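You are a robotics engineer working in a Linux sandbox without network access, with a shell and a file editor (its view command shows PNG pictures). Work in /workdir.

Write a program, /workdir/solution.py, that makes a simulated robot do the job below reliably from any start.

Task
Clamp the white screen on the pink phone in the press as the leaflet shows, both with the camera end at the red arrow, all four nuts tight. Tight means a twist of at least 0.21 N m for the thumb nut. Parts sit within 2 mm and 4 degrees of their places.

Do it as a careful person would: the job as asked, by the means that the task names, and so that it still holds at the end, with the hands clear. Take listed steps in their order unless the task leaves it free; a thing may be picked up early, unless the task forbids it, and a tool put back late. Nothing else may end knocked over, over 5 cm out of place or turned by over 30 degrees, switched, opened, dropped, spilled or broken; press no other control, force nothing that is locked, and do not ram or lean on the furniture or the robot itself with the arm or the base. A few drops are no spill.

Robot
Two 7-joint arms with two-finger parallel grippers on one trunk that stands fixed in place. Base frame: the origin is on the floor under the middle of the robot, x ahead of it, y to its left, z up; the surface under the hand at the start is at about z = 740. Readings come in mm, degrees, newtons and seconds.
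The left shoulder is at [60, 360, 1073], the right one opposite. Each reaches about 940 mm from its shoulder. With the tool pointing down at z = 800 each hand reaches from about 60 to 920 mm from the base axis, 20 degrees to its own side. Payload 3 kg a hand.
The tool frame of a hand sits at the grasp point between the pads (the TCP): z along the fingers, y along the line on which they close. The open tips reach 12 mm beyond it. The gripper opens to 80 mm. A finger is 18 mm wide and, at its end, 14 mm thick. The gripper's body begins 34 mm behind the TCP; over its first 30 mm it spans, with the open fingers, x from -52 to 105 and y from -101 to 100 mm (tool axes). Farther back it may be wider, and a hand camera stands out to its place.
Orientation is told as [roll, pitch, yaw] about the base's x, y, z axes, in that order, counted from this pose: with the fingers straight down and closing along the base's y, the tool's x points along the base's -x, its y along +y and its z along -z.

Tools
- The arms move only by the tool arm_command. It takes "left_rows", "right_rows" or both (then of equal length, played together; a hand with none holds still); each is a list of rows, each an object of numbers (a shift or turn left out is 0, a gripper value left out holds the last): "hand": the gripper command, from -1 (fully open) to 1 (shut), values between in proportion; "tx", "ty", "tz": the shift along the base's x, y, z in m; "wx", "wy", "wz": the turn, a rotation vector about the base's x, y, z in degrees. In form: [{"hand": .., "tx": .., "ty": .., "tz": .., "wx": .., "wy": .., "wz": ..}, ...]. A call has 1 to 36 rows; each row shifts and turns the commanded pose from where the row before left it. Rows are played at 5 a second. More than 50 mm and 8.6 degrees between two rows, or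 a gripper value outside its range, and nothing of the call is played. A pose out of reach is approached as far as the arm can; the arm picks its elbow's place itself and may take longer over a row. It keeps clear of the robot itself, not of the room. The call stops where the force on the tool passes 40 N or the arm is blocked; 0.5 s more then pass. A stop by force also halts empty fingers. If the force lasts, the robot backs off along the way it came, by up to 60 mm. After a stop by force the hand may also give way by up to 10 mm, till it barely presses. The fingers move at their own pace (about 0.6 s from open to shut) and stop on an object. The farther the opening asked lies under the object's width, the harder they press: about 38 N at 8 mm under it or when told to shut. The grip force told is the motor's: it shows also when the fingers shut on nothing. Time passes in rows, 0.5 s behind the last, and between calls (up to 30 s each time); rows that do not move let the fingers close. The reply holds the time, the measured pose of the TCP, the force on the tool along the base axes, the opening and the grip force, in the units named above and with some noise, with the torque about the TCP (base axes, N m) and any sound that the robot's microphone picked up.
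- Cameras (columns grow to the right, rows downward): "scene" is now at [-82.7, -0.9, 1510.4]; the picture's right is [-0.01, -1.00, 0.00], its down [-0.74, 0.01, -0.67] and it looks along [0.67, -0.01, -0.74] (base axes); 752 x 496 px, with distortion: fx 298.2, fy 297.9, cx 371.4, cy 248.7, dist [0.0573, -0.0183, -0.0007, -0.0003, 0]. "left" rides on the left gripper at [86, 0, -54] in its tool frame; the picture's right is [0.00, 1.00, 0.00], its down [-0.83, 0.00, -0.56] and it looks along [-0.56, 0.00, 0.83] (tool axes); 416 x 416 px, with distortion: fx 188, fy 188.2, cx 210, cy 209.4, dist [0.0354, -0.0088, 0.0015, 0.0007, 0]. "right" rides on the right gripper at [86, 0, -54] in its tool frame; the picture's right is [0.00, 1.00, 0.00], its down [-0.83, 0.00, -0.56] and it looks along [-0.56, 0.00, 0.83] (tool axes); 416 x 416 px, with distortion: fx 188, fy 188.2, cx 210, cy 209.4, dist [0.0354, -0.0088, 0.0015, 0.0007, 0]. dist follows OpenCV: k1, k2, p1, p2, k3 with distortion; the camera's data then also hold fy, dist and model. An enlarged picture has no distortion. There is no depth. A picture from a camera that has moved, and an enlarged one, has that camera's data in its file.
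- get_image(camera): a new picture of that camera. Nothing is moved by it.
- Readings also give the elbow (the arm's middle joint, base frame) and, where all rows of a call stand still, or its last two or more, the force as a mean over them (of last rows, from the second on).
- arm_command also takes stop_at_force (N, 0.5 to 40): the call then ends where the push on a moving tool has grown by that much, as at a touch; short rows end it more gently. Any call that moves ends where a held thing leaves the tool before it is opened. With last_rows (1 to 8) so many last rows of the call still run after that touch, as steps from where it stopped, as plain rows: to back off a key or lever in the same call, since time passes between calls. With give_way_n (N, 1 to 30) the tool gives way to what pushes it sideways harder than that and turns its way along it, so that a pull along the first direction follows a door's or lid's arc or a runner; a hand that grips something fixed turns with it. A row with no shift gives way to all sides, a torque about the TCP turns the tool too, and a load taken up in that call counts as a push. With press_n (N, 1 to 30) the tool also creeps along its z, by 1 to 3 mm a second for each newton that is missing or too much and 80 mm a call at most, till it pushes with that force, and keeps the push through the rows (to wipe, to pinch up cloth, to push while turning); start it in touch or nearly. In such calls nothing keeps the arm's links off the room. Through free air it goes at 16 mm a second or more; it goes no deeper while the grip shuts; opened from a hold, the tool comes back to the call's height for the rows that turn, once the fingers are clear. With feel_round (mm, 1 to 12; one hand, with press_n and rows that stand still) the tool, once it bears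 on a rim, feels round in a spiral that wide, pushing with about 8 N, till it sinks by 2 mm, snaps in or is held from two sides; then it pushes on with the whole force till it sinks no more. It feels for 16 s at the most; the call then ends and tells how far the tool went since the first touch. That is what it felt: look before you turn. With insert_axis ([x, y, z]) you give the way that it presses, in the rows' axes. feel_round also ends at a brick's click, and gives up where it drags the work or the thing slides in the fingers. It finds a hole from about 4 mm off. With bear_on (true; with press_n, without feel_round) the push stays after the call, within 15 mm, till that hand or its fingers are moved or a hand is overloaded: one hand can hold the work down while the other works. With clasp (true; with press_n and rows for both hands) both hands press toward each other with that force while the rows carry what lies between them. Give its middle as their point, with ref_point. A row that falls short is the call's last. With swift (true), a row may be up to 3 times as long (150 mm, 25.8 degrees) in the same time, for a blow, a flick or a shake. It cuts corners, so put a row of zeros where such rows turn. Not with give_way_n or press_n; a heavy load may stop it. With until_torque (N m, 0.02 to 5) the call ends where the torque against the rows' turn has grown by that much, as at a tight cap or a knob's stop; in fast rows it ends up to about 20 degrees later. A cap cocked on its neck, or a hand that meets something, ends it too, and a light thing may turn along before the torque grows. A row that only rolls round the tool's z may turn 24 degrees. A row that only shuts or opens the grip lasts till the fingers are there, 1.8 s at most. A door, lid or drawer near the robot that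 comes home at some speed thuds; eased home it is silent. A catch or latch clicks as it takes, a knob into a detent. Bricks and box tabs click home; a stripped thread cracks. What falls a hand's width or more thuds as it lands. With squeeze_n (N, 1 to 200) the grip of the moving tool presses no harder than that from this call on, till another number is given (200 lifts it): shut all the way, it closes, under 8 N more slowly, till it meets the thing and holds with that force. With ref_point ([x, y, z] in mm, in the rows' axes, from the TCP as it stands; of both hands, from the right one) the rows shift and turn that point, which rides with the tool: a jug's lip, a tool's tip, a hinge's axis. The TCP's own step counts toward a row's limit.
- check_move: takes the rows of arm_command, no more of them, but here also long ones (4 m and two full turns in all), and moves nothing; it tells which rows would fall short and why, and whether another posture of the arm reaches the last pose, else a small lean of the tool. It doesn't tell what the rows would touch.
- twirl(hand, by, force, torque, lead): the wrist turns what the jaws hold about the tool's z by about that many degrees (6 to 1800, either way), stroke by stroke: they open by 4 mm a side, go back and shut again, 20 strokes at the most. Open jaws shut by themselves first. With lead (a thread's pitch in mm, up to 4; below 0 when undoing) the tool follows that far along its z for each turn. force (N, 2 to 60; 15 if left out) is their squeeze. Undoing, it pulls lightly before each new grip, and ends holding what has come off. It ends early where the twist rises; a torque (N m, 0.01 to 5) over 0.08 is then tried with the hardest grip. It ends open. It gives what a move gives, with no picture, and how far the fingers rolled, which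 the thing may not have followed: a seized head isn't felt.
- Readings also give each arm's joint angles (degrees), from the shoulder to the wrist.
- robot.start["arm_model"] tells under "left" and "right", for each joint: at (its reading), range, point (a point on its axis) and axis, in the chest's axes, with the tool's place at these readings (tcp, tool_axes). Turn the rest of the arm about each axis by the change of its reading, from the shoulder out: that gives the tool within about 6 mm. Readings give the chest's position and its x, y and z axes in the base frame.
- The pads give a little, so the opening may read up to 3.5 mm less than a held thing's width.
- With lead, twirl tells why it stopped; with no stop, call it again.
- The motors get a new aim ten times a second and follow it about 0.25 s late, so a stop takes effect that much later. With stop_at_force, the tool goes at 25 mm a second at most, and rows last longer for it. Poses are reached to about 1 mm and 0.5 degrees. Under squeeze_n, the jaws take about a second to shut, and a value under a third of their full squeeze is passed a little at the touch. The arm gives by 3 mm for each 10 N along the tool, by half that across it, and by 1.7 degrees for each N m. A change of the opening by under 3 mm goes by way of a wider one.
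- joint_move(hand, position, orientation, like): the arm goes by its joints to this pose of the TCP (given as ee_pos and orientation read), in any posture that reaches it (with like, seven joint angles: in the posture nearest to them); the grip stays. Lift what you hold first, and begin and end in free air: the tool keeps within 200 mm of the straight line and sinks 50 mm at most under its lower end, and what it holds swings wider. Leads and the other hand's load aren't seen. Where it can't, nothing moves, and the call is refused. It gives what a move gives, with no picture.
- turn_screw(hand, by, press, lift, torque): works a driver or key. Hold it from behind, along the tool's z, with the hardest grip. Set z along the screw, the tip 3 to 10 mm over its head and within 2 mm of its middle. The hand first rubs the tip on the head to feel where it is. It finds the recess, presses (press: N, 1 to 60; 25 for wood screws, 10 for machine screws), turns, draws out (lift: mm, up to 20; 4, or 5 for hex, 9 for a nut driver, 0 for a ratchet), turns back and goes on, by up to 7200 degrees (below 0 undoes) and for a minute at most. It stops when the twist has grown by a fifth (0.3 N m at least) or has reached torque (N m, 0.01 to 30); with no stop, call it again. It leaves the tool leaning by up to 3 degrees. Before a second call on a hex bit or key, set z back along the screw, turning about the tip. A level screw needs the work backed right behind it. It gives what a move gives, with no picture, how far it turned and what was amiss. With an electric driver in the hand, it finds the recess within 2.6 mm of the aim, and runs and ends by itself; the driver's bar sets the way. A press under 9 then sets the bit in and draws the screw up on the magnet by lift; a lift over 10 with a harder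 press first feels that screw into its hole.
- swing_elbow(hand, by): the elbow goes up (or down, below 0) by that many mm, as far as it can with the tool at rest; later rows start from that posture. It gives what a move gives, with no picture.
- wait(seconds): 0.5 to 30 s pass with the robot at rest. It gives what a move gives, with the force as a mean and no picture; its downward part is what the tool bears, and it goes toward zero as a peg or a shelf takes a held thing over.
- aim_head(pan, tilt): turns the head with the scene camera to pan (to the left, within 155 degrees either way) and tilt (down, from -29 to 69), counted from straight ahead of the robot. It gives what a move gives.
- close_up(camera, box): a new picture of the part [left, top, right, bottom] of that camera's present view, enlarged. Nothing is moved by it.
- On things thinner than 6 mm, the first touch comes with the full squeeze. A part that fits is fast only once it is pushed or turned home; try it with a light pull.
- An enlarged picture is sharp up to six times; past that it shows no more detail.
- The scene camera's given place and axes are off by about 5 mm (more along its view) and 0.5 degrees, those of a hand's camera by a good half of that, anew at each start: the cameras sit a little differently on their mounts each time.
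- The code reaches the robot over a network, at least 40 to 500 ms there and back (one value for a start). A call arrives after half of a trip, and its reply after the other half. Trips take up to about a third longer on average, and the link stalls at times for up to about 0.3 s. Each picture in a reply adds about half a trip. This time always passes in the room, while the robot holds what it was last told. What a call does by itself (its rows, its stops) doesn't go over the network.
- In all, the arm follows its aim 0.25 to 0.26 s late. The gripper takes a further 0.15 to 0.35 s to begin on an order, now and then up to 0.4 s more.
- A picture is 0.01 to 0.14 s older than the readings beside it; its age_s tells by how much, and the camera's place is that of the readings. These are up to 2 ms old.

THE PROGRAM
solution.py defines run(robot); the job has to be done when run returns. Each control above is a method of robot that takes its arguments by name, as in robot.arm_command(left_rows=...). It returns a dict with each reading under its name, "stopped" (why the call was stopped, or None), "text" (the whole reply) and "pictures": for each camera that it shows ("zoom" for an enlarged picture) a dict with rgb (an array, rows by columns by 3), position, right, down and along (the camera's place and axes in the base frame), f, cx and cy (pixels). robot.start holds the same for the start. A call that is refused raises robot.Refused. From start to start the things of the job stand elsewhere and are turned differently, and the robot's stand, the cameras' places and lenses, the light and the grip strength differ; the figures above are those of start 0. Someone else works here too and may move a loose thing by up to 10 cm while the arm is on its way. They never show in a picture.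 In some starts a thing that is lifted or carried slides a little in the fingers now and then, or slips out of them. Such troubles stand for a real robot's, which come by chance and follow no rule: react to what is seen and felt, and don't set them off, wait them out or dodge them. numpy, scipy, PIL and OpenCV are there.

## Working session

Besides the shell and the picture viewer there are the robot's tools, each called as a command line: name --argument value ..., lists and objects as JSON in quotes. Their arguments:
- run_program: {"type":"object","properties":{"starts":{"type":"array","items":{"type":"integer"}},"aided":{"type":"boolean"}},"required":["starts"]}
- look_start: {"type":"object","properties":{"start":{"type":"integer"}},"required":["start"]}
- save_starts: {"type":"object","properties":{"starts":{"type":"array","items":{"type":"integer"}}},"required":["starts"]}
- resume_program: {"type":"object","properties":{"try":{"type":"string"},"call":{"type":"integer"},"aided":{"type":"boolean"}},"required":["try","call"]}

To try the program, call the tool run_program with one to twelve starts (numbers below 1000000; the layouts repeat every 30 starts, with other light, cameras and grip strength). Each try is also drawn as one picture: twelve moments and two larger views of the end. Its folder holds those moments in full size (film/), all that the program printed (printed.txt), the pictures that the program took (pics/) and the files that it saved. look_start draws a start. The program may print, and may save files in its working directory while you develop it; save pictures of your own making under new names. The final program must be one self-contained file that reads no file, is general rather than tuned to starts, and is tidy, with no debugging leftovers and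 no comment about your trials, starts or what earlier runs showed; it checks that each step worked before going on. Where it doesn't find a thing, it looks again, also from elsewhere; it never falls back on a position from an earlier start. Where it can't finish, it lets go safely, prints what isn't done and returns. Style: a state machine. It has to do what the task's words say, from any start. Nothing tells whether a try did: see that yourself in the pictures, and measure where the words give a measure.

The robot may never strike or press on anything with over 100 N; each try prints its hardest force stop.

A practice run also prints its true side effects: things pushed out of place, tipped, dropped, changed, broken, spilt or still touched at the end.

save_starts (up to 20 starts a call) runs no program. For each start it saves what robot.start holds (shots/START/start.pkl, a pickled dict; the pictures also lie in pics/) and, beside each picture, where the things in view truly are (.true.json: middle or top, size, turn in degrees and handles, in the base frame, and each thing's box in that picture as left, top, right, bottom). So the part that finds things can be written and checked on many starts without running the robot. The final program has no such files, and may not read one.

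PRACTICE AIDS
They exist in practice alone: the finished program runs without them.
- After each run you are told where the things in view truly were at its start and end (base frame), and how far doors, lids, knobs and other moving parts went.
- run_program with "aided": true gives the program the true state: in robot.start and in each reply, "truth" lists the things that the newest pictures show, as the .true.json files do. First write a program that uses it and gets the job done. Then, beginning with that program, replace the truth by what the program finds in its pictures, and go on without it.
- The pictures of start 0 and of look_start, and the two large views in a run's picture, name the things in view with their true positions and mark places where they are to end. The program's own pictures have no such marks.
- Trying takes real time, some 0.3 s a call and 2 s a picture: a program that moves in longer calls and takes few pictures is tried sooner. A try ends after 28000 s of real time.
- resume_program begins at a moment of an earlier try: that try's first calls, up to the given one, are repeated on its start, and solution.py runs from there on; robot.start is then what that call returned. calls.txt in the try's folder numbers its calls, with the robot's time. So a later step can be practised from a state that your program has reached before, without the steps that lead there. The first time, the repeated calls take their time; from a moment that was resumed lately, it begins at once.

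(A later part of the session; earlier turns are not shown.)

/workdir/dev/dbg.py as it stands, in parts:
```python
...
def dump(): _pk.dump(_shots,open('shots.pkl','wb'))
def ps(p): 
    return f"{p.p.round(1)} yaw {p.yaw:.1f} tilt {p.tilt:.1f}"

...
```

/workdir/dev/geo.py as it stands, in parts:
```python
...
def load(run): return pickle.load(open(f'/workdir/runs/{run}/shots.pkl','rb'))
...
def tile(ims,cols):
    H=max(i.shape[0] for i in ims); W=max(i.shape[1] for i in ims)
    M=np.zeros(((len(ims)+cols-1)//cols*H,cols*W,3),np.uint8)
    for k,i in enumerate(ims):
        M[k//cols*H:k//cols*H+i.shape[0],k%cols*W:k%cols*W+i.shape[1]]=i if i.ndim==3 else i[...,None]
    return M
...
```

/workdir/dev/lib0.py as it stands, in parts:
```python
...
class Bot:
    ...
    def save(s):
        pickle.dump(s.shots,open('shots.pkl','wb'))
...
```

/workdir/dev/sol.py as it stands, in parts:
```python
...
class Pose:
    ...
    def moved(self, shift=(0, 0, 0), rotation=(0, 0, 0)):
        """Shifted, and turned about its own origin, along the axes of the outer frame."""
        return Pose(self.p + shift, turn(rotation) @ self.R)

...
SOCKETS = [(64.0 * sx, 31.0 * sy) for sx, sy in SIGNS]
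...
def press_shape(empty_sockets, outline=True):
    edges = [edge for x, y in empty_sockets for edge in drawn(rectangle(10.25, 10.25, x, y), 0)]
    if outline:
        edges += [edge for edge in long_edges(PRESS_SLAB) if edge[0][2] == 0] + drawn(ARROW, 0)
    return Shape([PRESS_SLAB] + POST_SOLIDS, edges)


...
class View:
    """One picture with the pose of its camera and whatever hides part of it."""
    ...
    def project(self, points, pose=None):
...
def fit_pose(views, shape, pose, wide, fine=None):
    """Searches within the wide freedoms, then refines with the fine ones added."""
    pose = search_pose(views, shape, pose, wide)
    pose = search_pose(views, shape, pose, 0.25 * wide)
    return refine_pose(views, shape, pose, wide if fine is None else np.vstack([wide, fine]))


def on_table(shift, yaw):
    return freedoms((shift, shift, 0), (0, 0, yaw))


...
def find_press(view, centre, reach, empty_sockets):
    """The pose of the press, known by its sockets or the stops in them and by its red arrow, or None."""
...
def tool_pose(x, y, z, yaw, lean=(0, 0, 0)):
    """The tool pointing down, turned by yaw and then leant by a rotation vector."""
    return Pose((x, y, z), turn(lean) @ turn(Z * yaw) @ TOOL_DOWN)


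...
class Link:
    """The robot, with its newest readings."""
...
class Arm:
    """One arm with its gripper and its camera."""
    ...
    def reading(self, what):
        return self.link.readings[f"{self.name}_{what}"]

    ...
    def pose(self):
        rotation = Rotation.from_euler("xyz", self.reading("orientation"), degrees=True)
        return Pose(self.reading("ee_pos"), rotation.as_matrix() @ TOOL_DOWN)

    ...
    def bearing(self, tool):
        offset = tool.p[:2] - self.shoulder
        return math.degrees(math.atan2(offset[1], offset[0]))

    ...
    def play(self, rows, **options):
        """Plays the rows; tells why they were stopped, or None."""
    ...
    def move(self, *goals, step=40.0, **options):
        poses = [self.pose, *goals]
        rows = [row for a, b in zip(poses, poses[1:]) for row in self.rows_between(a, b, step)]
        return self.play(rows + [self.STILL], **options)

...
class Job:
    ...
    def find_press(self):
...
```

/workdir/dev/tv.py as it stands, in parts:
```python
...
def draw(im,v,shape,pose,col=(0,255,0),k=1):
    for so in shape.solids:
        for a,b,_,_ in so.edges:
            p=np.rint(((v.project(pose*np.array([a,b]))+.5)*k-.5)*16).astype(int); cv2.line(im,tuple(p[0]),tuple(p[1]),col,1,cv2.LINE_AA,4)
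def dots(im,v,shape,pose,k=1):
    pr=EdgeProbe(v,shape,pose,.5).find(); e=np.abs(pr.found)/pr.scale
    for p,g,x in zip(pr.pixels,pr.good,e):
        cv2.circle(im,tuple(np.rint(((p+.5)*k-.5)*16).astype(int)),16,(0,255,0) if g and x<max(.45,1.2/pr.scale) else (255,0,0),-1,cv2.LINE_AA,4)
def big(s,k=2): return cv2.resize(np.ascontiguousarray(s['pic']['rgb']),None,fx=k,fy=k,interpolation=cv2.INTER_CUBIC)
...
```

```bash
cd /workdir/dev; sed -n 381,760p p4_job.py; cat dbg.py build.py ed.py s.sh
```

```text
        raise Setback("the leaflet is not in sight")

    def survey(self):
        """Finds the press and the loose parts with the scene camera."""
        bench = self.bench
        for arm in self.arms:
            arm.park()
        for view in self.scene.views_of(square_round(Pose(bench.press.p - 75 * X), 250, 345)):
            press = find_press(view, bench.press.p, 200, bench.empty_sockets())
            if press:
                break
        else:
            raise Setback("the press is not in sight")
        if press.gap_to(bench.press) > 6 or abs(wrap(press.yaw - bench.press.yaw)) > 3:
            bench.press = press
        names = [name for name in SHAPES if bench.missing(name)]
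        heights = bench.support_heights if bench.homes else bench.support_heights[:1]
        bench.loose = self.find_loose(view, bench.press.p - 60 * X, 440, names, heights)
        if not bench.homes:
            bench.homes = [Part(part.name, part.pose) for part in bench.loose]
        return State.CHOOSE

    def find_loose(self, view, centre, reach, names, heights):
        """As many parts of each name as are still wanted, at the most."""
        bench = self.bench
        fitted = bench.fitted()
        parts = []
        slabs = [name for name in names if name not in SMALL_PARTS]
        for z in heights if slabs else ():
            parts += find_slabs(view, np.append(centre[:2], z), reach, slabs, bench.may_hold_parts)
        if len(slabs) < len(names):
            parts += find_small_parts(view, bench.table_z, bench.may_hold_parts,
                                      [part for part in fitted if part.name in SMALL_PARTS], fallen=bool(bench.homes))
        kept = []
        for part in sorted(parts, key=lambda part: -part.quality):
            alike = [other for other in kept + fitted + self.ghosts if other.name == part.name]
            if (part.name in names and sum(other.name == part.name for other in kept) < bench.missing(part.name)
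                    and all(part.gap_to(other) > 18 for other in alike)):
                kept.append(part)
        return kept

    def look_nearby(self):
        """Looks for the part that was being moved round the place where it was last known."""
        part = self.plan.part
        if part in self.bench.loose:
            self.bench.loose.remove(part)
        if self.look_for(part.name, part.middle):
            return State.CHOOSE
        self.ghosts.append(Part(part.name, part.pose))
        return State.SURVEY

    def search(self):
        """Looks for a missing part with the hands' cameras, over the press and all round it."""
        bench = self.bench
        name = bench.open_seats()[0].name
        for x, y in ((0, 0), (-170, 0), (-160, 200), (0, 200), (-160, -200), (0, -200), (-290, 90), (-290, -90)):
            if self.look_for(name, bench.press.p + (x, y, 0)):
                return State.CHOOSE
        self.ghosts.clear()
        raise Setback(f"no {name} is in sight")

    def look_for(self, name, place):
        """Looks at a place from two sides; tells whether a part of this name has turned up there."""
        bench = self.bench
        planner = Planner(bench, self.arms, name)
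        sights = [(planner.pose_cost(arm, tool) + arm.parked + tool.gap_to(Pose(place)) / 30, arm, tool)
                  for arm, yaw, back in itertools.product(self.arms, range(0, 360, 30), (0, 60))
                  for tool in [arm.within_reach(tool_pose(place[0] - back, place[1], bench.table_z + 165, yaw))]]
        sights.sort(key=lambda sight: sight[0])
        _, arm, first = sights[0]
        second = next(tool for _, other, tool in sights
                      if other is arm and np.linalg.norm(first.rotation_to(tool)) > 75)
        self.take_turn(arm)
        arm.set_opening(80)
        views = []
        for tool in (first, second):
            arm.travel(tool, tool.p[2])
            views.append(arm.look(square_round(Pose(place, tool.R).at_height(bench.table_z), 135, 150), bench.solids()))
        trace(f'look_for {name} {place.round()}')
        known = [part for part in bench.loose + bench.fitted()]
        found = locate_part(views, name, place, bench.support_heights, bench.press.p[2], known, bench.may_hold_parts)
        if found:
            trace('found ' + name, found.pose, found.quality)
            bench.loose.append(found)
        return found is not None

    def take_turn(self, arm):
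        for other in self.arms:
            if other is not arm:
                other.park()

    def measure_press(self, arm, hidden_by=()):
        """Measures the press afresh from where the hand is; tells whether it was found."""
        bench = self.bench
        shape = press_shape(bench.empty_sockets())
        view = arm.look(box_round(bench.press, shape, 10), bench.solids() + list(hidden_by))
        pose, quality = fit_pose([view], shape, bench.press, on_table(6, 2))
        trace('press', bench.press.inverse() * pose, quality)
        if quality > 0.55:
            bench.press = pose
        return quality > 0.55

    # Taking a part

    def choose(self):
        bench = self.bench
        seats = bench.open_seats()
        if not seats:
            return State.TIGHTEN
        parts = [part for part in bench.loose if part.name == seats[0].name]
        if not parts:
            return State.SEARCH
        planner = Planner(bench, self.arms, seats[0].name, self.failures)
        self.plan = planner.direct(parts, seats) or planner.by_way_of_rest(parts, seats)
        if not self.plan:
            raise Setback(f"no hand has room and reach to take the {seats[0].name} to its seat")
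        self.insertions = 0
        return State.APPROACH

    def approach(self):
        """Goes over the part, and measures it from there and from just above it."""
        bench, plan = self.bench, self.plan
        arm, part = plan.arm, plan.part
        self.take_turn(arm)
        arm.set_opening(wide_opening(part.name))
        arm.travel((part.pose * plan.grip).at_height(bench.safe_z), bench.safe_z)
        others = bench.solids(without=part)
        views = [arm.look(box_round(part.pose, part.shape, 22), others)]
        seen = measure_part(views, part, bench.support_heights, 10)
        trace('high ' + part.name, seen.pose, seen.quality)
        if seen.quality < 0.55:
            raise Setback(f"the {part.name} is not where it was")
        part.pose = seen.pose
        if part.name in ("phone", "screen") and camera_end_sign(views[0], part) < 0:
            part.pose = part.pose * HALF_TURN
            return State.CHOOSE
        tool = part.pose * plan.grip
        if Planner(bench, self.arms, part.name).pose_cost(arm, tool, part) == math.inf:
            return State.CHOOSE
        top = (part.pose * part.shape.corners)[:, 2].max()
        if arm.lower(tool.at_height(top + FINGER_TIP + 12)):
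            raise Setback(f"the hand met something above the {part.name}")
        views.append(arm.look(box_round(part.pose, part.shape, 6), others))
        seen = measure_part(views, part, bench.support_heights, 2)
        trace('low ' + part.name, seen.pose, seen.quality)
        if seen.quality < 0.55:
            raise Setback(f"the {part.name} is no longer where it was")
        part.pose = seen.pose
        return State.GRASP

    def grasp(self):
        bench, plan = self.bench, self.plan
        arm, part = plan.arm, plan.part
        tool = part.pose * plan.grip
        if arm.lower(tool, guarded=60) and arm.pose.p[2] > tool.p[2] + 1.5:
            self.failures.append((arm, tool))
            raise Setback(f"the fingers met something beside the {part.name}")
        arm.set_opening(0)
        self.held = as_held(part.name, arm.pose.inverse() * part.pose)
        self.check_hold()
        bench.loose.remove(part)
        arm.rise(bench.safe_z, step=10)
        self.check_hold()
        return State.CARRY if plan.seat else State.PUT_DOWN

    def holds_part(self):
        return self.held is not None and abs(self.plan.arm.opening - HANDLES[self.plan.part.name].width + 1) < 4

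    def check_hold(self):
        if not self.holds_part():
            raise Setback(f"the {self.plan.part.name} is not in the fingers")

    def measure_held(self):
        """Measures how the part lies between the fingers."""
        arm, part = self.plan.arm, self.plan.part
        self.check_hold()
        view = arm.look(box_round(arm.pose * self.held, part.shape, 8))
        pose, quality = measure_in_hand(view, part.shape, arm.pose, self.held)
        trace('held ' + part.name, self.held.inverse() * pose, quality)
        if quality > 0.5:
            self.held = pose

    # Fitting it

    def carry(self):
        """Brings the part over its seat, and measures both."""
        bench, plan = self.bench, self.plan
        arm, part = plan.arm, plan.part

        def best_goal():
            planner = Planner(bench, self.arms, part.name)
            return planner.placing(arm, self.held, planner.seat_goals(plan.seat), part)[1]

        goal = best_goal()
        if goal:
            arm.travel((goal * self.held.inverse()).at_height(bench.safe_z), bench.safe_z, CARRY_STEP)
            self.measure_held()
            if not self.measure_press(arm, part.shape.at(arm.pose * self.held)):
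                raise Setback("the press is not where it was")
            goal = best_goal()
        self.goal = goal
        return State.INSERT if goal else State.PUT_DOWN

    def insert(self):
        bench, arm, seat = self.bench, self.plan.arm, self.plan.seat
        tool = self.goal * self.held.inverse()
        depth = seat.rim - seat.pose.p[2]
        spare = overhang(seat.name, self.held)

        def height():
            return (self.goal.inverse() * arm.pose * self.held).p[2]

        self.insertions += 1
        if not arm.lower(tool.moved(Z * (depth + 6)), guarded=15):
            arm.lower(tool.moved(Z * (depth + 3)))
        trace('above', self.goal.inverse() * arm.pose * self.held)
        self.check_hold()
        if seat.name in SMALL_PARTS:
            arm.feel_into(8 if seat.name == "corner stop" else 5, 4)
        else:
            entered = max(depth - 5, spare)
            if arm.move(tool.moved(Z * entered), step=1.5, stop_at_force=5) and height() > entered + 1.5:
                arm.feel_into(8, 3)
            if height() < entered + 3:
                arm.move(tool.moved(Z * (spare - 1)), step=3, stop_at_force=6)
        trace('seated', self.goal.inverse() * arm.pose * self.held)
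        self.check_hold()
        if height() > (depth - NUT_LEAD_IN / 2 if seat.name == "thumb nut" else spare + 2.5):
            print(f"The {seat.name} did not go in; it is lifted and measured again.")
            arm.rise(bench.safe_z, step=6)
            return State.CARRY if self.insertions < 3 else State.PUT_DOWN
        self.plan.part.pose = arm.pose * self.held
        self.let_go()
        return State.RUN_NUT_DOWN if seat.name == "thumb nut" else State.CHECK_SEAT

    def let_go(self):
        self.plan.arm.set_opening(wide_opening(self.plan.part.name))
        self.held = None

    def put_down(self):
        """Sets the held part down on a free place, for a new grip."""
        bench, plan = self.bench, self.plan
        arm, part = plan.arm, plan.part
        arm.rise(bench.safe_z)
        self.measure_held()
        planner = Planner(bench, self.arms, part.name)
        rest = (planner.placing(arm, self.held, [plan.rest] if plan.rest else [], part)[1]
                or planner.placing(arm, self.held, bench.rests(part), part)[1] or part.pose)
        tool = rest * self.held.inverse()
        arm.travel(tool.at_height(bench.safe_z), bench.safe_z, CARRY_STEP)
        self.check_hold()
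        if not arm.lower(tool.moved(3 * Z), guarded=40):
            arm.move(tool.moved(-(RISER_HEIGHT + 3) * Z), step=1.5, stop_at_force=4)
        part.pose = arm.pose * self.held
        self.let_go()
        bench.loose.append(part)
        arm.rise(bench.safe_z)
        return State.CHOOSE if plan.rest else State.SURVEY

    def check_seat(self):
        bench, arm, seat = self.bench, self.plan.arm, self.plan.seat
        arm.rise(bench.safe_z, step=10)
        shape = SHAPES[seat.name]
        view = arm.look(box_round(self.goal, shape, 10), [s for s in bench.solids() if not overlaps(s, shape, self.goal)])
        pose, quality = fit_pose([view], shape, self.goal, on_table(3, 4))
        error = self.goal.inverse() * pose
        trace('check ' + seat.name, error, quality)
        if quality < 0.55 or np.linalg.norm(error.p) > 2 or abs(error.yaw) > 4:
            raise Setback(f"the {seat.name} does not sit right")
        bench.filled[seat] = seat.pose
        return State.CHOOSE

    # The nuts

    def nut_tool(self, arm, seat, height):
        """The pose that puts the open fingers round a nut at this height above its seat."""
        place = self.bench.press * seat.pose.p + Z * (height + NUT_GRIP_HEIGHT)
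        return tool_pose(*place, yaw_and_lean(arm.pose)[0])

    def measure_nut(self, arm, seat, height):
        """How far a nut that is on its post stands above its seat, or None if it is not there."""
        shape = SHAPES["thumb nut"]
        pose = (self.bench.press * seat.pose).moved(Z * height)
        view = arm.look(box_round(pose, shape, 14))
        pose, quality = fit_pose([view], shape, pose, freedoms((0, 0, 7), (0, 0, 15)), freedoms((0.5, 0.5, 0)))
        error = (self.bench.press * seat.pose).inverse() * pose
        trace('nut', error, quality)
        return error.p[2] if quality > 0.5 and np.linalg.norm(error.p[:2]) < 3 else None

    def run_nut_down(self):
        bench, arm, seat = self.bench, self.plan.arm, self.plan.seat
        height = (self.plan.part.pose.p - self.goal.p)[2]
        for _ in range(8):
            arm.move(self.nut_tool(arm, seat, height), step=2, stop_at_force=7)
            reply = arm.twirl(1800, THREAD_PITCH, SNUG_TORQUE)
            height = self.measure_nut(arm, seat, arm.pose.p[2] - self.goal.p[2] - NUT_GRIP_HEIGHT)
            if height is None:
                raise Setback("a nut is not on its post")
            if reply["stopped"] and height < 2:
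                bench.filled[seat] = seat.pose
                arm.rise(bench.safe_z)
                return State.CHOOSE
        raise Setback("a nut does not run down its post")

    def tighten(self):
        bench = self.bench
        first, second, third, fourth = bench.steps[-1]
        for seat in (first, third, second, fourth):
            if seat not in self.tight:
                place = bench.press * seat.pose.p
                arm = min(self.arms, key=lambda arm: arm.stretch(tool_pose(*place, 0)) + 100 * arm.parked)
                self.take_turn(arm)
                arm.set_opening(wide_opening("thumb nut"))
                arm.travel(tool_pose(*place[:2], bench.safe_z, 0), bench.safe_z)
                if not self.measure_press(arm):
                    raise Setback("the press is not where it was")
                if arm.lower(self.nut_tool(arm, seat, 0), guarded=25):
                    raise Setback("the fingers met something beside a nut")
                arm.twirl(720, THREAD_PITCH, TIGHT_TORQUE)
                self.measure_nut(arm, seat, 0)
                arm.rise(bench.safe_z)
                self.tight.add(seat)
        return State.FINISH

    # Setbacks and the end

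    def recover(self):
        bench = self.bench
        if self.holds_part() and self.setbacks <= self.MOST_SETBACKS + 3:
            self.plan.seat = self.plan.rest = None
            return State.PUT_DOWN
        if self.setbacks > self.MOST_SETBACKS:
            return State.FINISH
        if self.held is not None:
            self.plan.part.pose = self.plan.arm.pose * self.held
        self.clear_hands()
        if not bench.leaflet:
            return State.FIND_PRESS
        return State.LOOK_NEARBY if self.failed_in in self.HANDLING else State.SURVEY

    def clear_hands(self):
        self.held = None
        for arm in self.arms:
            if not arm.parked:
                if arm.reading("grasp_force") > 5:
                    arm.set_opening(arm.opening + 2 * FINGER_PLAY)
                arm.rise(self.bench.safe_z if self.bench.press else 900, step=10)

    def finish(self):
        bench = self.bench
        undone = [f"{bench.missing(name)} x {name} not fitted" for name in SHAPES if bench.missing(name)]
        if len(self.tight) < len(POSTS):
            undone.append(f"{len(POSTS) - len(self.tight)} x thumb nut not tight")
        print("Not done: " + ", ".join(undone) if undone else "The screen is clamped and all four nuts are tight.")
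        self.clear_hands()
        for arm in self.arms:
            arm.park()
        return State.END


def overlaps(solid, shape, pose):
    return any(solid.clearance(mine) < -1 for mine in shape.at(pose))


def trace(*a):
    pass


def run(robot):
    Job(robot).run()
import pickle as _pk
_shots=[]
_call=Link.call
def _logged(self,control,**a):
    r=_call(self,control,**a)
    h=a.get('hand') or a.get('camera') or ('left' if 'left_rows' in a else 'right')
    R=self.readings
    if h=='scene':
        if control in('close_up','get_image'): _shots.append(dict(hand=h,pic=r['pictures']['zoom' if control=='close_up' else h]))
        return r
    if control=='close_up':
        _shots.append(dict(hand=h,pic=r['pictures']['zoom'],pos=R[h+'_ee_pos'],ori=R[h+'_orientation'],width=R[h+'_width'],t=R['t']))
        print(f'  [shot {len(_shots)-1}]')
    else:
        o={k:v for k,v in a.items() if not k.endswith('_rows') and k not in('hand','like','position','orientation')}
        extra=[l for l in r['text'].split('\n') if l and not l.startswith(('left','right','chest','head','t:','stop'))]
        print('  ',control[:5],h[0],o or '',R['t'],R[h+'_ee_pos'],R[h+'_orientation'],'F',R[h+'_force'],'Tz',R[h+'_ft_torque'][2],'w',R[h+'_width'],R[h+'_grasp_force'],'j7',R[h+'_joint angles'][6],(r['stopped'] or '').split('; the comm')[0].replace('stopped in ',''),extra or '')
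    return r
Link.call=_logged
def dump(): _pk.dump(_shots,open('shots.pkl','wb'))
def ps(p): 
    return f"{p.p.round(1)} yaw {p.yaw:.1f} tilt {p.tilt:.1f}"

np.set_printoptions(suppress=True)
_linit=Link.__init__
def _init(self,robot):
    pics=robot.start.get('pictures') or {}
    if not all(c in pics for c in ('left','right','scene')):
        robot.start['pictures']={c:robot.get_image(camera=c)['pictures'][c] for c in ('left','right','scene')}
    _linit(self,robot)
Link.__init__=_init

import time as _time
_t0=_time.time()
def trace(tag,pose=None,q=None):
    print('#',tag,ps(pose) if pose else '', '' if q is None else f'q{q:.2f}')
def _wrap(name):
    f=getattr(Job,name)
    def g(self):
        print(f'== {name} [{_time.time()-_t0:.0f}s real, {_time.process_time():.0f} cpu]')
        r=f(self)
        if name=='choose' and self.plan and r is State.APPROACH:
            p=self.plan; t=p.part.pose*p.grip; print('# plan',p.arm.name,p.part.name,p.part.pose.p.round(),'cost',round(p.cost,2),'wrist',round(p.arm.wrist_angle(t)),'lean',yaw_and_lean(t)[1].round(),'seat',p.seat and p.seat.pose.p,'rest',p.rest and p.rest.p)
        if name=='survey': print('# loose',[(p.name[:6],p.pose.p.round().tolist(),round(p.pose.yaw),round(p.pose.tilt),round(p.quality,2)) for p in self.bench.loose],'leaflet',ps(self.bench.leaflet))
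        return r
    setattr(Job,name,g)
for _s in State:
    if _s is not State.END: _wrap(_s.name.lower())
def run(robot):
    job=Job(robot)
    try: job.run()
    finally:
        dump(); print('setbacks',job.setbacks); print('.'*10+'\n'+(' '*99+'\n')*25)
import sys,os
d='/workdir/dev/'
src=''.join(open(d+f).read() for f in ['p1_geometry.py','p2_vision.py','p3_arm.py','p4_job.py'] if os.path.exists(d+f))
open(d+'sol.py','w').write(src)
for f in sys.argv[1:]: src+='\n\n'+open(d+f).read()
open('/workdir/solution.py','w').write(src)
def sub(f,a,b,n=1):
    s=open(f).read(); assert s.count(a)>=1,(f,a)
    if n==1: assert s.count(a)==1,(f,a,s.count(a))
    open(f,'w').write(s.replace(a,b))
def between(f,start,end,new):
    s=open(f).read(); assert s.count(start)==1,(f,start,s.count(start)); a=s.index(start); b=s.index(end,a+1) if end else len(s)
    open(f,'w').write(s[:a]+new+s[b:])
#!/bin/bash
# summary of a run folder
grep -E '^(#|Setback|Not|The|setb|Trace|  File|[A-Za-z]*Error)|twirl' /workdir/runs/$1/printed.txt | grep -v '^# loose' | cut -c1-${2:-170}
```

```bash
cd /workdir; grep -nE '^(Setback|calib|==)' runs/018_start2/printed.txt | head -40 | cut -c1-200; ls runs; nproc; free -g | head -2; cat dev/tv.py dev/geo.py
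```

```text
1:== find_press [0s real, 1 cpu]
6:== calibrate [21s real, 9 cpu]
15:calib right [-1.19  1.93 -4.33  0.06 -0.43  1.43 -2.66  0.2   3.01 -1.5 ] [715.01  -1.34 757.01] -91.85 155 0.153
16:Setback in CALIBRATE: the right camera could not be calibrated on the press
17:== recover [48s real, 10 cpu]
18:== find_press [48s real, 10 cpu]
21:== calibrate [65s real, 17 cpu]
30:calib right [-2.86  2.41 -5.04 -0.08 -0.09  1.83 -0.48 -0.19  5.08 -2.36] [714.91  -1.85 759.08] -92.1 154 0.147
31:Setback in CALIBRATE: the right camera could not be calibrated on the press
32:== recover [92s real, 19 cpu]
33:== find_press [92s real, 19 cpu]
36:== calibrate [115s real, 27 cpu]
45:calib right [-0.74  1.96 -5.52 -0.15 -0.63  1.64 -2.53  0.07  4.81 -2.25] [714.99  -1.89 758.81] -92.13 160 0.165
46:Setback in CALIBRATE: the right camera could not be calibrated on the press
47:== recover [140s real, 28 cpu]
48:== find_press [140s real, 28 cpu]
51:== calibrate [157s real, 35 cpu]
60:calib right [-2.54  4.59 -6.22  0.15 -0.2   1.84 -2.93 -0.38  7.06 -2.03] [715.15  -1.53 761.06] -92.15 159 0.175
61:Setback in CALIBRATE: the right camera could not be calibrated on the press
62:== recover [183s real, 36 cpu]
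63:== find_press [183s real, 36 cpu]
66:== calibrate [202s real, 44 cpu]
75:calib right [-6.89  1.71 -8.19 -0.64  1.41  0.99 -0.52  0.7   5.66 -0.49] [714.44  -1.08 759.66] -90.07 174 0.154
76:Setback in CALIBRATE: the right camera could not be calibrated on the press
77:== recover [229s real, 46 cpu]
78:== find_press [229s real, 46 cpu]
81:== calibrate [244s real, 50 cpu]
90:calib right [-1.21  0.76 -8.35 -0.27  0.    0.03 -0.67  1.28  0.54 -0.01] [715.12 -20.2  754.54] -90.08 541 0.075
101:calib left [ 0.25 -1.7   0.08 -0.17  0.22  0.17 -0.8   1.12 -0.93 -0.11] [714.91 -20.2  753.6 ] -90.13 529 0.097
102:== find_leaflet [295s real, 52 cpu]
105:== survey [305s real, 53 cpu]
107:== choose [321s real, 67 cpu]
109:== approach [323s real, 69 cpu]
118:== grasp [351s real, 70 cpu]
122:== carry [361s real, 70 cpu]
128:== insert [371s real, 71 cpu]
136:== check_seat [418s real, 71 cpu]
140:== choose [422s real, 71 cpu]
142:== approach [425s real, 73 cpu]
151:== grasp [436s real, 73 cpu]
002_start0
003_start0
004_start0
005_start0
006_start0
007_start0
007_start1
007_start2
007_start3
007_start4
007_start5
007_start6
007_start7
007_start8
007_start9
008_start0
009_start0
010_start0
011_start0
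012_start0
013_start0
014_start0
015_start0
016_start0
017_start0
018_start0
018_start1
018_start2
019_start0
2
               total        used        free      shared  buff/cache   available
Mem:               3           0           3           0           0           3
import sol,geo,re,cv2,numpy as np
from sol import *
def mount(v): return MOUNT*Pose(v[:3],turn(v[3:6]))
def mounts(run):
    M={}
    for l in open(f'/workdir/runs/{run}/printed.txt'):
        m=re.match(r'calib (\w+) \[([^\]]*)\]',l)
        if m: M[m[1]]=mount(np.array(m[2].split(),float))
    return M
def tool(s): return Pose(s['pos'],Rotation.from_euler('xyz',s['ori'],degrees=True).as_matrix()@TOOL_DOWN)
def view(s,M,extra=()):
    if s['hand']=='scene': return View(s['pic'])
    t=tool(s); return View(s['pic'],t*M[s['hand']],gripper_at(t,s['width'] or 80,False)+list(extra))
def draw(im,v,shape,pose,col=(0,255,0),k=1):
    for so in shape.solids:
        for a,b,_,_ in so.edges:
            p=np.rint(((v.project(pose*np.array([a,b]))+.5)*k-.5)*16).astype(int); cv2.line(im,tuple(p[0]),tuple(p[1]),col,1,cv2.LINE_AA,4)
def dots(im,v,shape,pose,k=1):
    pr=EdgeProbe(v,shape,pose,.5).find(); e=np.abs(pr.found)/pr.scale
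    for p,g,x in zip(pr.pixels,pr.good,e):
        cv2.circle(im,tuple(np.rint(((p+.5)*k-.5)*16).astype(int)),16,(0,255,0) if g and x<max(.45,1.2/pr.scale) else (255,0,0),-1,cv2.LINE_AA,4)
def big(s,k=2): return cv2.resize(np.ascontiguousarray(s['pic']['rgb']),None,fx=k,fy=k,interpolation=cv2.INTER_CUBIC)
def ps(p): return f"{p.p.round(1)} yaw {p.yaw:.1f} tilt {p.tilt:.1f}"
import numpy as np, cv2, pickle
from scipy.spatial.transform import Rotation as Rot
from scipy.optimize import least_squares
from scipy.ndimage import map_coordinates, gaussian_filter
R0=np.diag([-1.,1.,-1.])
class View:
    def __init__(s,pic,delta=None):
        s.rgb=pic['rgb']; s.p0=np.array(pic['position'],float)
        A=np.array([pic['right'],pic['down'],pic['along']],float).T
        U,_,Vt=np.linalg.svd(A); s.A0=U@Vt
        s.f0=pic['f']; s.fy0=pic.get('fy',pic['f']); s.cx=pic['cx']; s.cy=pic['cy']; s.dist=np.array(pic.get('dist',[0]*5),float)
        s.set(np.zeros(6) if delta is None else delta)
    def set(s,d):
        s.p=s.p0+s.A0@d[:3]; s.A=s.A0@Rot.from_rotvec(np.radians(d[3:6])).as_matrix()
        k=1+d[6]/100 if len(d)>6 else 1
        s.f=s.f0*k; s.fy=s.fy0*k; s.k=k
    def proj(s,P):
        q=(np.asarray(P,float)-s.p)@s.A
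        x=q[...,0]/q[...,2]; y=q[...,1]/q[...,2]
        k1,k2,p1,p2,k3=s.dist; r=x*x+y*y; g=1+k1*r+k2*r*r
        xd=x*g+2*p1*x*y+p2*(r+2*x*x); yd=y*g+p1*(r+2*y*y)+2*p2*x*y
        return np.stack([s.cx+s.f*xd,s.cy+s.fy*yd],-1)
    def ray(s,uv):
        uv=np.asarray(uv,float)
        xd=(uv[...,0]-s.cx)/s.f; yd=(uv[...,1]-s.cy)/s.fy
        x,y=xd,yd; k1,k2,p1,p2,k3=s.dist
        for _ in range(6):
            r=x*x+y*y; g=1+k1*r+k2*r*r
            x,y=(xd-2*p1*x*y-p2*(r+2*x*x))/g,(yd-p1*(r+2*y*y)-2*p2*x*y)/g
        return np.stack([x,y,np.ones_like(x)],-1)@s.A.T
    def plane(s,uv,z):
        d=s.ray(uv); return s.p+d*((z-s.p[2])/d[...,2])[...,None]
    def top(s,c,z,half,res):
        n=[int(2*h/res) for h in half]
        X,Y=np.meshgrid(c[0]+half[0]-np.arange(n[0])*res,c[1]+half[1]-np.arange(n[1])*res,indexing='ij')
        uv=s.proj(np.stack([X,Y,np.full_like(X,z)],-1)).astype(np.float32)
        return cv2.remap(s.rgb,uv[...,0],uv[...,1],cv2.INTER_CUBIC)
def load(run): return pickle.load(open(f'/workdir/runs/{run}/shots.pkl','rb'))
def save(img,name='m'): cv2.imwrite(f'/workdir/pics/{name}.png',np.ascontiguousarray(img[...,::-1]) if img.ndim==3 else img)
def tile(ims,cols):
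    H=max(i.shape[0] for i in ims); W=max(i.shape[1] for i in ims)
    M=np.zeros(((len(ims)+cols-1)//cols*H,cols*W,3),np.uint8)
    for k,i in enumerate(ims):
        M[k//cols*H:k//cols*H+i.shape[0],k%cols*W:k%cols*W+i.shape[1]]=i if i.ndim==3 else i[...,None]
    return M
MOUNT=np.array([86.,0,-54]); 
_a=np.radians(34.2); MAX=np.array([[0,1,0],[-np.cos(_a),0,-np.sin(_a)],[-np.sin(_a),0,np.cos(_a)]]).T
def from_tcp(s):
    pic=dict(s['pic']); R=Rot.from_euler('xyz',s['ori'],degrees=True).as_matrix()@R0
    pic['position']=np.array(s['pos'])+R@MOUNT; A=R@MAX
    pic['right'],pic['down'],pic['along']=A.T
    return pic
def rz(a):
    a=np.radians(a); return np.array([[np.cos(a),-np.sin(a),0],[np.sin(a),np.cos(a),0],[0,0,1]])
def edges(v,img,P,N,T,reach,sign,minmag=4):
    uv=v.proj(P); t=v.proj(P+0.1*T)-uv; t/=np.linalg.norm(t,axis=1)[:,None]
    n=np.stack([t[:,1],-t[:,0]],1); o=v.proj(P+0.1*N)-uv; n*=np.sign((n*o).sum(1))[:,None]
    sc=(o*n).sum(1)/0.1
    k=np.arange(-reach,reach+.01,.25)
    pts=uv[:,None,None]+k[None,:,None,None]*n[:,None,None]+np.array([-1,0,1.])[None,None,:,None]*t[:,None,None]
    pr=map_coordinates(img,[pts[...,1],pts[...,0]],order=1,cval=np.nan).mean(2)
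    g=(pr[:,4:]-pr[:,:-4]); g=np.abs(g) if sign==0 else g*sign
    g=np.nan_to_num(g,nan=-1)
    i=np.clip(g.argmax(1),1,g.shape[1]-2); r=np.arange(len(i))
    a,b,c=g[r,i-1],g[r,i],g[r,i+1]
    off=k[i+2]+.25*np.clip(0.5*(a-c)/np.minimum(a-2*b+c,-1e-6),-1,1)
    ok=(b>minmag)&np.isfinite(pr).all(1)
    return uv+off[:,None]*n,n,ok,sc
def box(x0,x1,y0,y1,z0,z1): return np.array([[x,y,z] for x in(x0,x1) for y in(y0,y1) for z in(z0,z1)],float)
def silhouette(v,pieces,step=1.5,hide=()):
    hulls=[]
    for W in pieces:
        uv=v.proj(W); idx=cv2.convexHull(uv.astype(np.float32),returnPoints=False)[:,0]
        hulls.append((idx,uv[idx]))
    out=[]
    for k,(W,(idx,uv)) in enumerate(zip(pieces,hulls)):
        c=uv.mean(0)
        for i,j in zip(idx,np.roll(idx,-1)):
            L=np.linalg.norm(W[j]-W[i]); n=int(L/step)
            if n<1: continue
            for a in (np.arange(n)+.5)/n:
                if min(a,1-a)*L<1: continue
                q=v.proj(W[i]*(1-a)+W[j]*a); t=v.proj(W[j])-v.proj(W[i]); t/=np.linalg.norm(t); nn=np.array([t[1],-t[0]]); nn*=np.sign(nn@(q-c))
                if any(cv2.pointPolygonTest(h[1].astype(np.float32),tuple(q+nn*1.5),False)>=0 for m,h in enumerate(hulls) if m!=k): continue
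                out.append((k,i,j,a,q,nn))
    return out
def search(img,uv,n,reach,sign,minmag=4):
    t=np.stack([n[:,1],-n[:,0]],1)
    k=np.arange(-reach,reach+.01,.25)
    pts=uv[:,None,None]+k[None,:,None,None]*n[:,None,None]+np.array([-1,0,1.])[None,None,:,None]*t[:,None,None]
    pr=map_coordinates(img,[pts[...,1],pts[...,0]],order=1,cval=np.nan).mean(2)
    g=(pr[:,4:]-pr[:,:-4]); g=np.abs(g) if sign==0 else g*sign
    g=np.nan_to_num(g,nan=-1)
    i=np.clip(g.argmax(1),1,g.shape[1]-2); r=np.arange(len(i))
    a,b,c=g[r,i-1],g[r,i],g[r,i+1]
    off=k[i+2]+.25*np.clip(0.5*(a-c)/np.minimum(a-2*b+c,-1e-6),-1,1)
    ok=(b>minmag)&np.isfinite(pr).all(1)
    return uv+off[:,None]*n,ok
```

```bash
cd /workdir/dev; python3 build.py dbg.py; cat > x6.py <<'E'
from tv import *
S=geo.load('018_start2')
idx=[i for i,s in enumerate(S[:32]) if s['hand']=='scene']; print(idx)
ims=[]
for i in (idx[0],idx[5]):
    v=View(S[i]['pic']); print(v.pose.p, v.size, v.focal)
    p=find_press(v,np.array([620,-30,754.]),380,SOCKETS); print(ps(p))
    im=big(S[i],2); draw(im,v,press_shape(SOCKETS),p,k=2); dots(im,v,press_shape(SOCKETS),p,k=2)
    c=(v.project(p.p)*2).astype(int); ims.append(im[c[1]-200:c[1]+200,c[0]-250:c[0]+250])
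    for dy in (-19,):
        print(fit_pose([v],press_shape(SOCKETS),p.moved((0,dy,0)),on_table(8,4))[1], fit_pose([v],press_shape(SOCKETS),p,on_table(8,4))[1])
ims.append(S[1]['pic']['rgb']); ims.append(S[idx[5]+1]['pic']['rgb'])
geo.save(geo.tile(ims,2))
E
python3 x6.py
```

```text
[0, 5, 10, 15, 20, 25]
[-8.2600e+01 -1.5000e+00  1.5107e+03] [752 497] [928.1 928.1]
[723.  -14.2 754. ] yaw -89.9 tilt 0.0
0.46691159523229464 0.8375137838557292
[-8.2600e+01 -1.3000e+00  1.5107e+03] [752 497] [928.1 928.1]
[722.7 -14.2 754. ] yaw -89.9 tilt 0.0
0.44993780840384767 0.8323596489015036
```

View /workdir/pics/m.png

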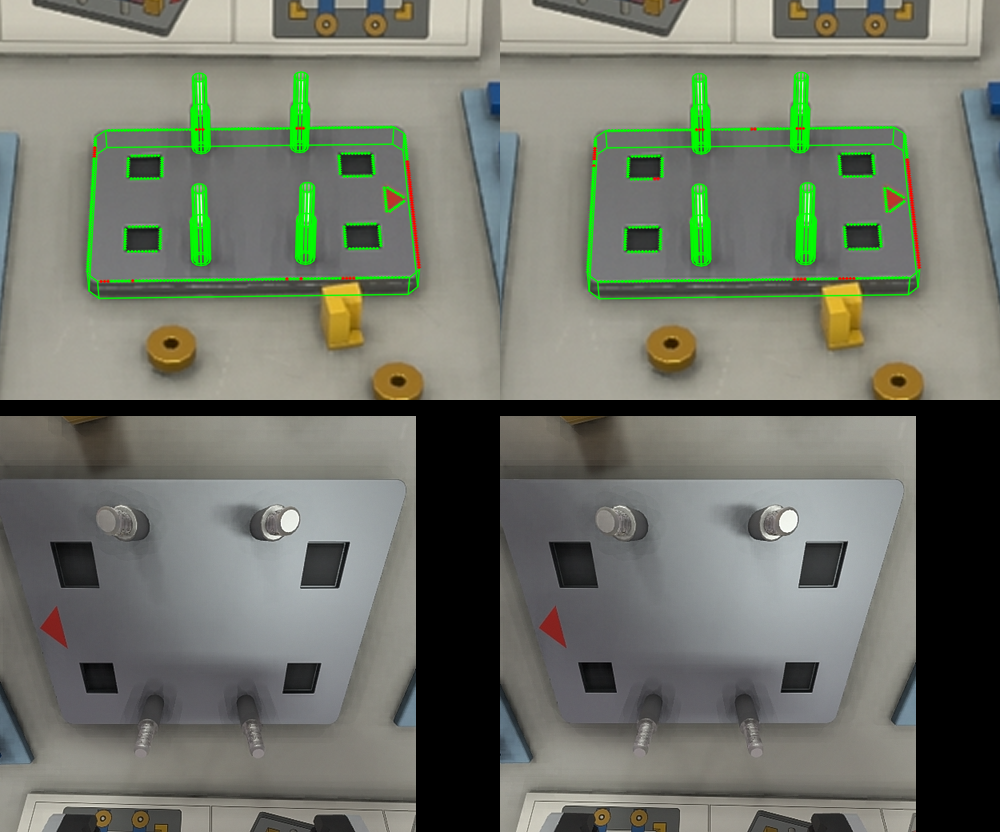

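```bash
cd /workdir; grep -nE 'twirl|^# nut|== (run_nut|tighten)|^# seated' runs/018_start2/printed.txt | tail -42 | cut -c1-330
```

```text
271:# seated [-0.3  0.1  5.7] yaw -0.1 tilt 0.2 
305:# seated [0.1 0.2 2.5] yaw 0.1 tilt 0.3 
339:# seated [-0.1  0.4  6.6] yaw 0.1 tilt 0.3 
375:# seated [-0.  -0.5  7.2] yaw 0.1 tilt 0.1 
409:# seated [0.2 0.1 1.2] yaw 0.3 tilt 0.2 
443:# seated [0.6 0.5 0.7] yaw 0.2 tilt 0.2 
477:# seated [ 0.9 -0.1  0.4] yaw -0.4 tilt 0.2 
510:# seated [-0.1 -0.6  8.6] yaw -1.4 tilt 0.9 
512:== run_nut_down [1104s real, 103 cpu]
514:   twirl r {'by': 1800, 'lead': 1.25, 'torque': 0.08} 827.8 [666.7, -49.9, 815.2] [0.0, 0.0, -96.9] F [0.0, -0.1, 0.2] Tz -0.01 w 40.4 0.0 j7 116.2  ['fingers rolled: 980.0', 'strokes: 6']
516:# nut [-0.1 -0.3  5.2] yaw 15.8 tilt 0.0 q0.80
518:   twirl r {'by': 1800, 'lead': 1.25, 'torque': 0.08} 900.0 [666.8, -49.7, 812.4] [0.0, 0.5, -97.1] F [0.0, 0.0, -0.1] Tz 0.03 w 40.4 0.0 j7 114.4  ['fingers rolled: 720.0', 'strokes: 8']
520:# nut [-0.  -0.3  2.8] yaw 16.1 tilt 0.0 q0.86
522:   twirl r {'by': 1800, 'lead': 1.25, 'torque': 0.08} 949.1 [666.2, -50.2, 809.8] [-0.1, 0.3, 32.1] F [-0.3, 0.2, -0.3] Tz -0.01 w 40.0 0.0 j7 -0.2 the twist at the wrist rose to the torque asked for ['fingers rolled: 466.0', 'strokes: 5', 'stopped: the twist at the wrist rose to the torque asked for']
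524:# nut [ 0.3 -0.5  1.4] yaw -2.2 tilt 0.0 q0.93
553:# seated [ 0.3 -0.3  8.7] yaw -0.3 tilt 0.6 
555:== run_nut_down [1481s real, 112 cpu]
557:   twirl r {'by': 1800, 'lead': 1.25, 'torque': 0.08} 1072.0 [666.1, 9.4, 814.3] [-0.9, 0.3, -86.0] F [-0.2, -0.2, 0.1] Tz -0.02 w 40.4 0.0 j7 109.6  ['fingers rolled: 1000.0', 'strokes: 7']
559:# nut [-0.9 -0.9  5.9] yaw -9.4 tilt 0.0 q0.67
561:   twirl r {'by': 1800, 'lead': 1.25, 'torque': 0.08} 1142.4 [665.4, 9.3, 814.2] [-0.2, 0.3, 35.3] F [1.5, 0.6, 0.4] Tz -0.01 w 40.4 0.1 j7 1.2  ['fingers rolled: 601.0', 'strokes: 8']
563:# nut [ 0.8 -1.   3.4] yaw 8.5 tilt 0.0 q0.59
565:   twirl r {'by': 1800, 'lead': 1.25, 'torque': 0.08} 1212.8 [665.2, 9.3, 811.1] [0.1, -0.3, 35.6] F [0.0, 0.0, 0.2] Tz 0.0 w 40.5 0.0 j7 0.7  ['fingers rolled: 480.0', 'strokes: 10']
567:# nut [ 0.7 -1.4  1.7] yaw -13.2 tilt 0.0 q0.59
569:   twirl r {'by': 1800, 'lead': 1.25, 'torque': 0.08} 1229.9 [665.4, 9.5, 811.8] [-0.1, 0.2, -38.8] F [-0.1, 0.3, 0.1] Tz -0.01 w 42.3 0.0 j7 67.2 the twist at the wrist rose to the torque asked for ['fingers rolled: 63.0', 'strokes: 3', 'stopped: the twist at the wrist rose to the torque asked for']
571:# nut [-0.  -1.7  1.9] yaw -8.9 tilt 0.0 q0.69
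600:# seated [-0.   1.3  8.4] yaw 0.1 tilt 0.3 
602:== run_nut_down [1955s real, 118 cpu]
604:   twirl r {'by': 1800, 'lead': 1.25, 'torque': 0.08} 1334.4 [762.4, -49.1, 815.9] [-0.1, 0.7, -84.1] F [-0.5, -0.4, 0.2] Tz 0.01 w 42.4 0.1 j7 102.0  ['fingers rolled: 821.0', 'strokes: 7']
606:# nut [0.2 0.2 5.9] yaw -9.2 tilt 0.0 q0.84
608:   twirl r {'by': 1800, 'lead': 1.25, 'torque': 0.08} 1404.5 [762.4, -49.7, 814.2] [0.1, 0.5, 40.3] F [0.9, -0.6, 0.8] Tz 0.01 w 42.9 0.1 j7 -13.6  ['fingers rolled: 476.0', 'strokes: 9']
610:# nut [0.4 0.7 4. ] yaw -9.0 tilt 0.0 q0.80
612:   twirl r {'by': 1800, 'lead': 1.25, 'torque': 0.08} 1477.5 [762.1, -49.8, 812.2] [-1.0, -0.3, 82.3] F [-0.2, 0.5, -0.6] Tz -0.01 w 40.7 0.2 j7 -51.6 the twist at the wrist rose to the torque asked for ['fingers rolled: 855.0', 'strokes: 8', 'stopped: the twist at the wrist rose to the torque asked for']
614:# nut [0.6 0.3 1.2] yaw -2.1 tilt 0.0 q0.84
645:# seated [1.4 0.8 7.1] yaw -1.0 tilt 0.2 
647:== run_nut_down [2369s real, 121 cpu]
649:   twirl l {'by': 1800, 'lead': 1.25, 'torque': 0.08} 1606.2 [760.8, 11.4, 812.7] [-0.5, 0.2, 134.6] F [0.4, -0.1, 0.8] Tz 0.0 w 40.4 0.1 j7 -187.5  ['fingers rolled: 1140.0', 'strokes: 7']
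651:# nut [-2.4 -1.   4.2] yaw -8.9 tilt 0.0 q0.82
653:   twirl l {'by': 1800, 'lead': 1.25, 'torque': 0.08} 1677.1 [761.0, 11.8, 812.0] [-0.7, -0.2, -104.5] F [1.0, -0.2, 0.1] Tz 0.0 w 40.4 0.0 j7 -73.4  ['fingers rolled: 601.0', 'strokes: 8']
655:# nut [-2.6 -1.   2.6] yaw -20.7 tilt 0.0 q0.61
657:   twirl l {'by': 1800, 'lead': 1.25, 'torque': 0.08} 1750.3 [760.4, 11.6, 810.2] [0.0, -0.3, 21.2] F [0.2, -0.2, -0.4] Tz 0.0 w 40.4 0.2 j7 45.7 the twist at the wrist rose to the torque asked for ['fingers rolled: 453.0', 'strokes: 11', 'stopped: the twist at the wrist rose to the torque asked for']
659:# nut [-1.7 -0.7  0. ] yaw -16.2 tilt 0.0 q0.83
662:== tighten [2765s real, 122 cpu]
```

```bash
cd /workdir; sed -n '318,326p' runs/018_start2/calls.txt | cut -c1-200; sed -n '505,514p' runs/018_start2/printed.txt | cut -c1-220; python3 - <<'E'
import pickle
s=pickle.load(open('/workdir/shots/0/start.pkl','rb'))
for h in('left','right'):
    m=s['arm_model'][h]; print(h,[ (j['range']) for j in m['joints']] if 'joints' in m else m.keys())
E
```

```text
318 753.7 s arm_command
319 754.8 s arm_command
320 760.4 s arm_command
321 762.1 s arm_command
322 763.3 s arm_command
323 827.8 s twirl
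324 828.1 s close_up
325 829.4 s arm_command
326 900.0 s twirl
   arm_c r  751.6 [668.7, -49.5, 844.0] [-1.2, -0.5, -15.1] F [-0.7, -0.1, -0.8] Tz 0.0 w 26.2 31.7 j7 50.2  
   arm_c r {'stop_at_force': 7} 753.7 [666.9, -50.4, 828.3] [-1.2, -0.5, -15.1] F [-0.8, 0.3, -1.0] Tz -0.01 w 26.2 32.1 j7 50.4  
   arm_c r {'stop_at_force': 7} 754.8 [667.1, -49.7, 825.6] [-0.8, -0.7, -14.7] F [-0.4, 0.0, -0.8] Tz -0.03 w 26.2 32.0 j7 50.1  
# above [-0.3 -0.4 17. ] yaw 0.2 tilt 0.3 
   arm_c r {'press_n': 5, 'feel_round': 4, 'insert_axis': [0, 0, -1]} 760.4 [666.8, -50.0, 817.2] [-0.3, -1.1, -16.3] F [0.0, 0.5, 1.1] Tz -0.01 w 25.4 32.2 j7 51.6 stopped in row 10 (right hand): it sank and bears again
# seated [-0.1 -0.6  8.6] yaw -1.4 tilt 0.9 
   arm_c r  762.1 [666.8, -50.0, 817.2] [-0.3, -1.1, -16.3] F [0.6, -0.2, 0.1] Tz 0.02 w 36.4 0.1 j7 51.6  
== run_nut_down [1104s real, 103 cpu]
   arm_c r {'stop_at_force': 7} 763.3 [666.7, -49.9, 818.0] [-0.1, 0.0, -16.3] F [0.4, 1.0, 0.4] Tz 0.05 w 36.4 0.0 j7 50.7  
   twirl r {'by': 1800, 'lead': 1.25, 'torque': 0.08} 827.8 [666.7, -49.9, 815.2] [0.0, 0.0, -96.9] F [0.0, -0.1, 0.2] Tz -0.01 w 40.4 0.0 j7 116.2  ['fingers rolled: 980.0', 'strokes: 6']
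left dict_keys(['at', 'range', 'point', 'axis', 'slides', 'tcp', 'tool_axes'])
right dict_keys(['at', 'range', 'point', 'axis', 'slides', 'tcp', 'tool_axes'])
```

```bash
cd /workdir; python3 - <<'E'
import pickle
s=pickle.load(open('/workdir/shots/0/start.pkl','rb'))
for h in('left','right'):
    m=s['arm_model'][h]; print(h,m['range'],m['at'])
E
cd dev; cat > x7.py <<'E'
def run(robot):
    link=Link(robot); arm=Arm(link,'right')
    p0=arm.pose; print(ps(p0))
    def at(wrist,z):
        return tool_pose(p0.p[0],p0.p[1],z,arm.bearing(p0)+arm.side*wrist)
    def roll(start,angle,sink):
        n=math.ceil(abs(angle)/23.5)
        return [dict(wz=angle/n,tz=-sink/n/1000)]*n
    arm.move(at(-188,p0.p[2]))
    z=p0.p[2]; total=0
    for k in range(7):
        sq=[15,15,200,200,15,15,15][k]
        arm.play([{'hand':1}],squeeze_n=sq)
        st=arm.play(roll(None,-282,1.25*282/360)+[arm.STILL],until_torque=0.12)
        print('J',arm.reading('joint angles'),arm.reading('ft_torque'))
        arm.play([{'hand':1-36.7/40}]+roll(None,282,0)+[arm.STILL])
        print('J',arm.reading('joint angles'))
        if st: break
    dump()
E
python3 build.py dbg.py x7.py
```

```text
left [[-164.0, 164.0], [-99.0, 99.0], [-164.0, 164.0], [6.0, 174.0], [-164.0, 164.0], [-33.0, 179.0], [-209.0, 119.0]] [9.49, 3.6, 5.47, 125.6, -0.44, 50.82, 15.22]
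right [[-164.0, 164.0], [-99.0, 99.0], [-164.0, 164.0], [6.0, 174.0], [-164.0, 164.0], [-33.0, 179.0], [-209.0, 119.0]] [8.42, -1.57, 6.49, 120.4, 0.2, 61.16, 14.82]
```

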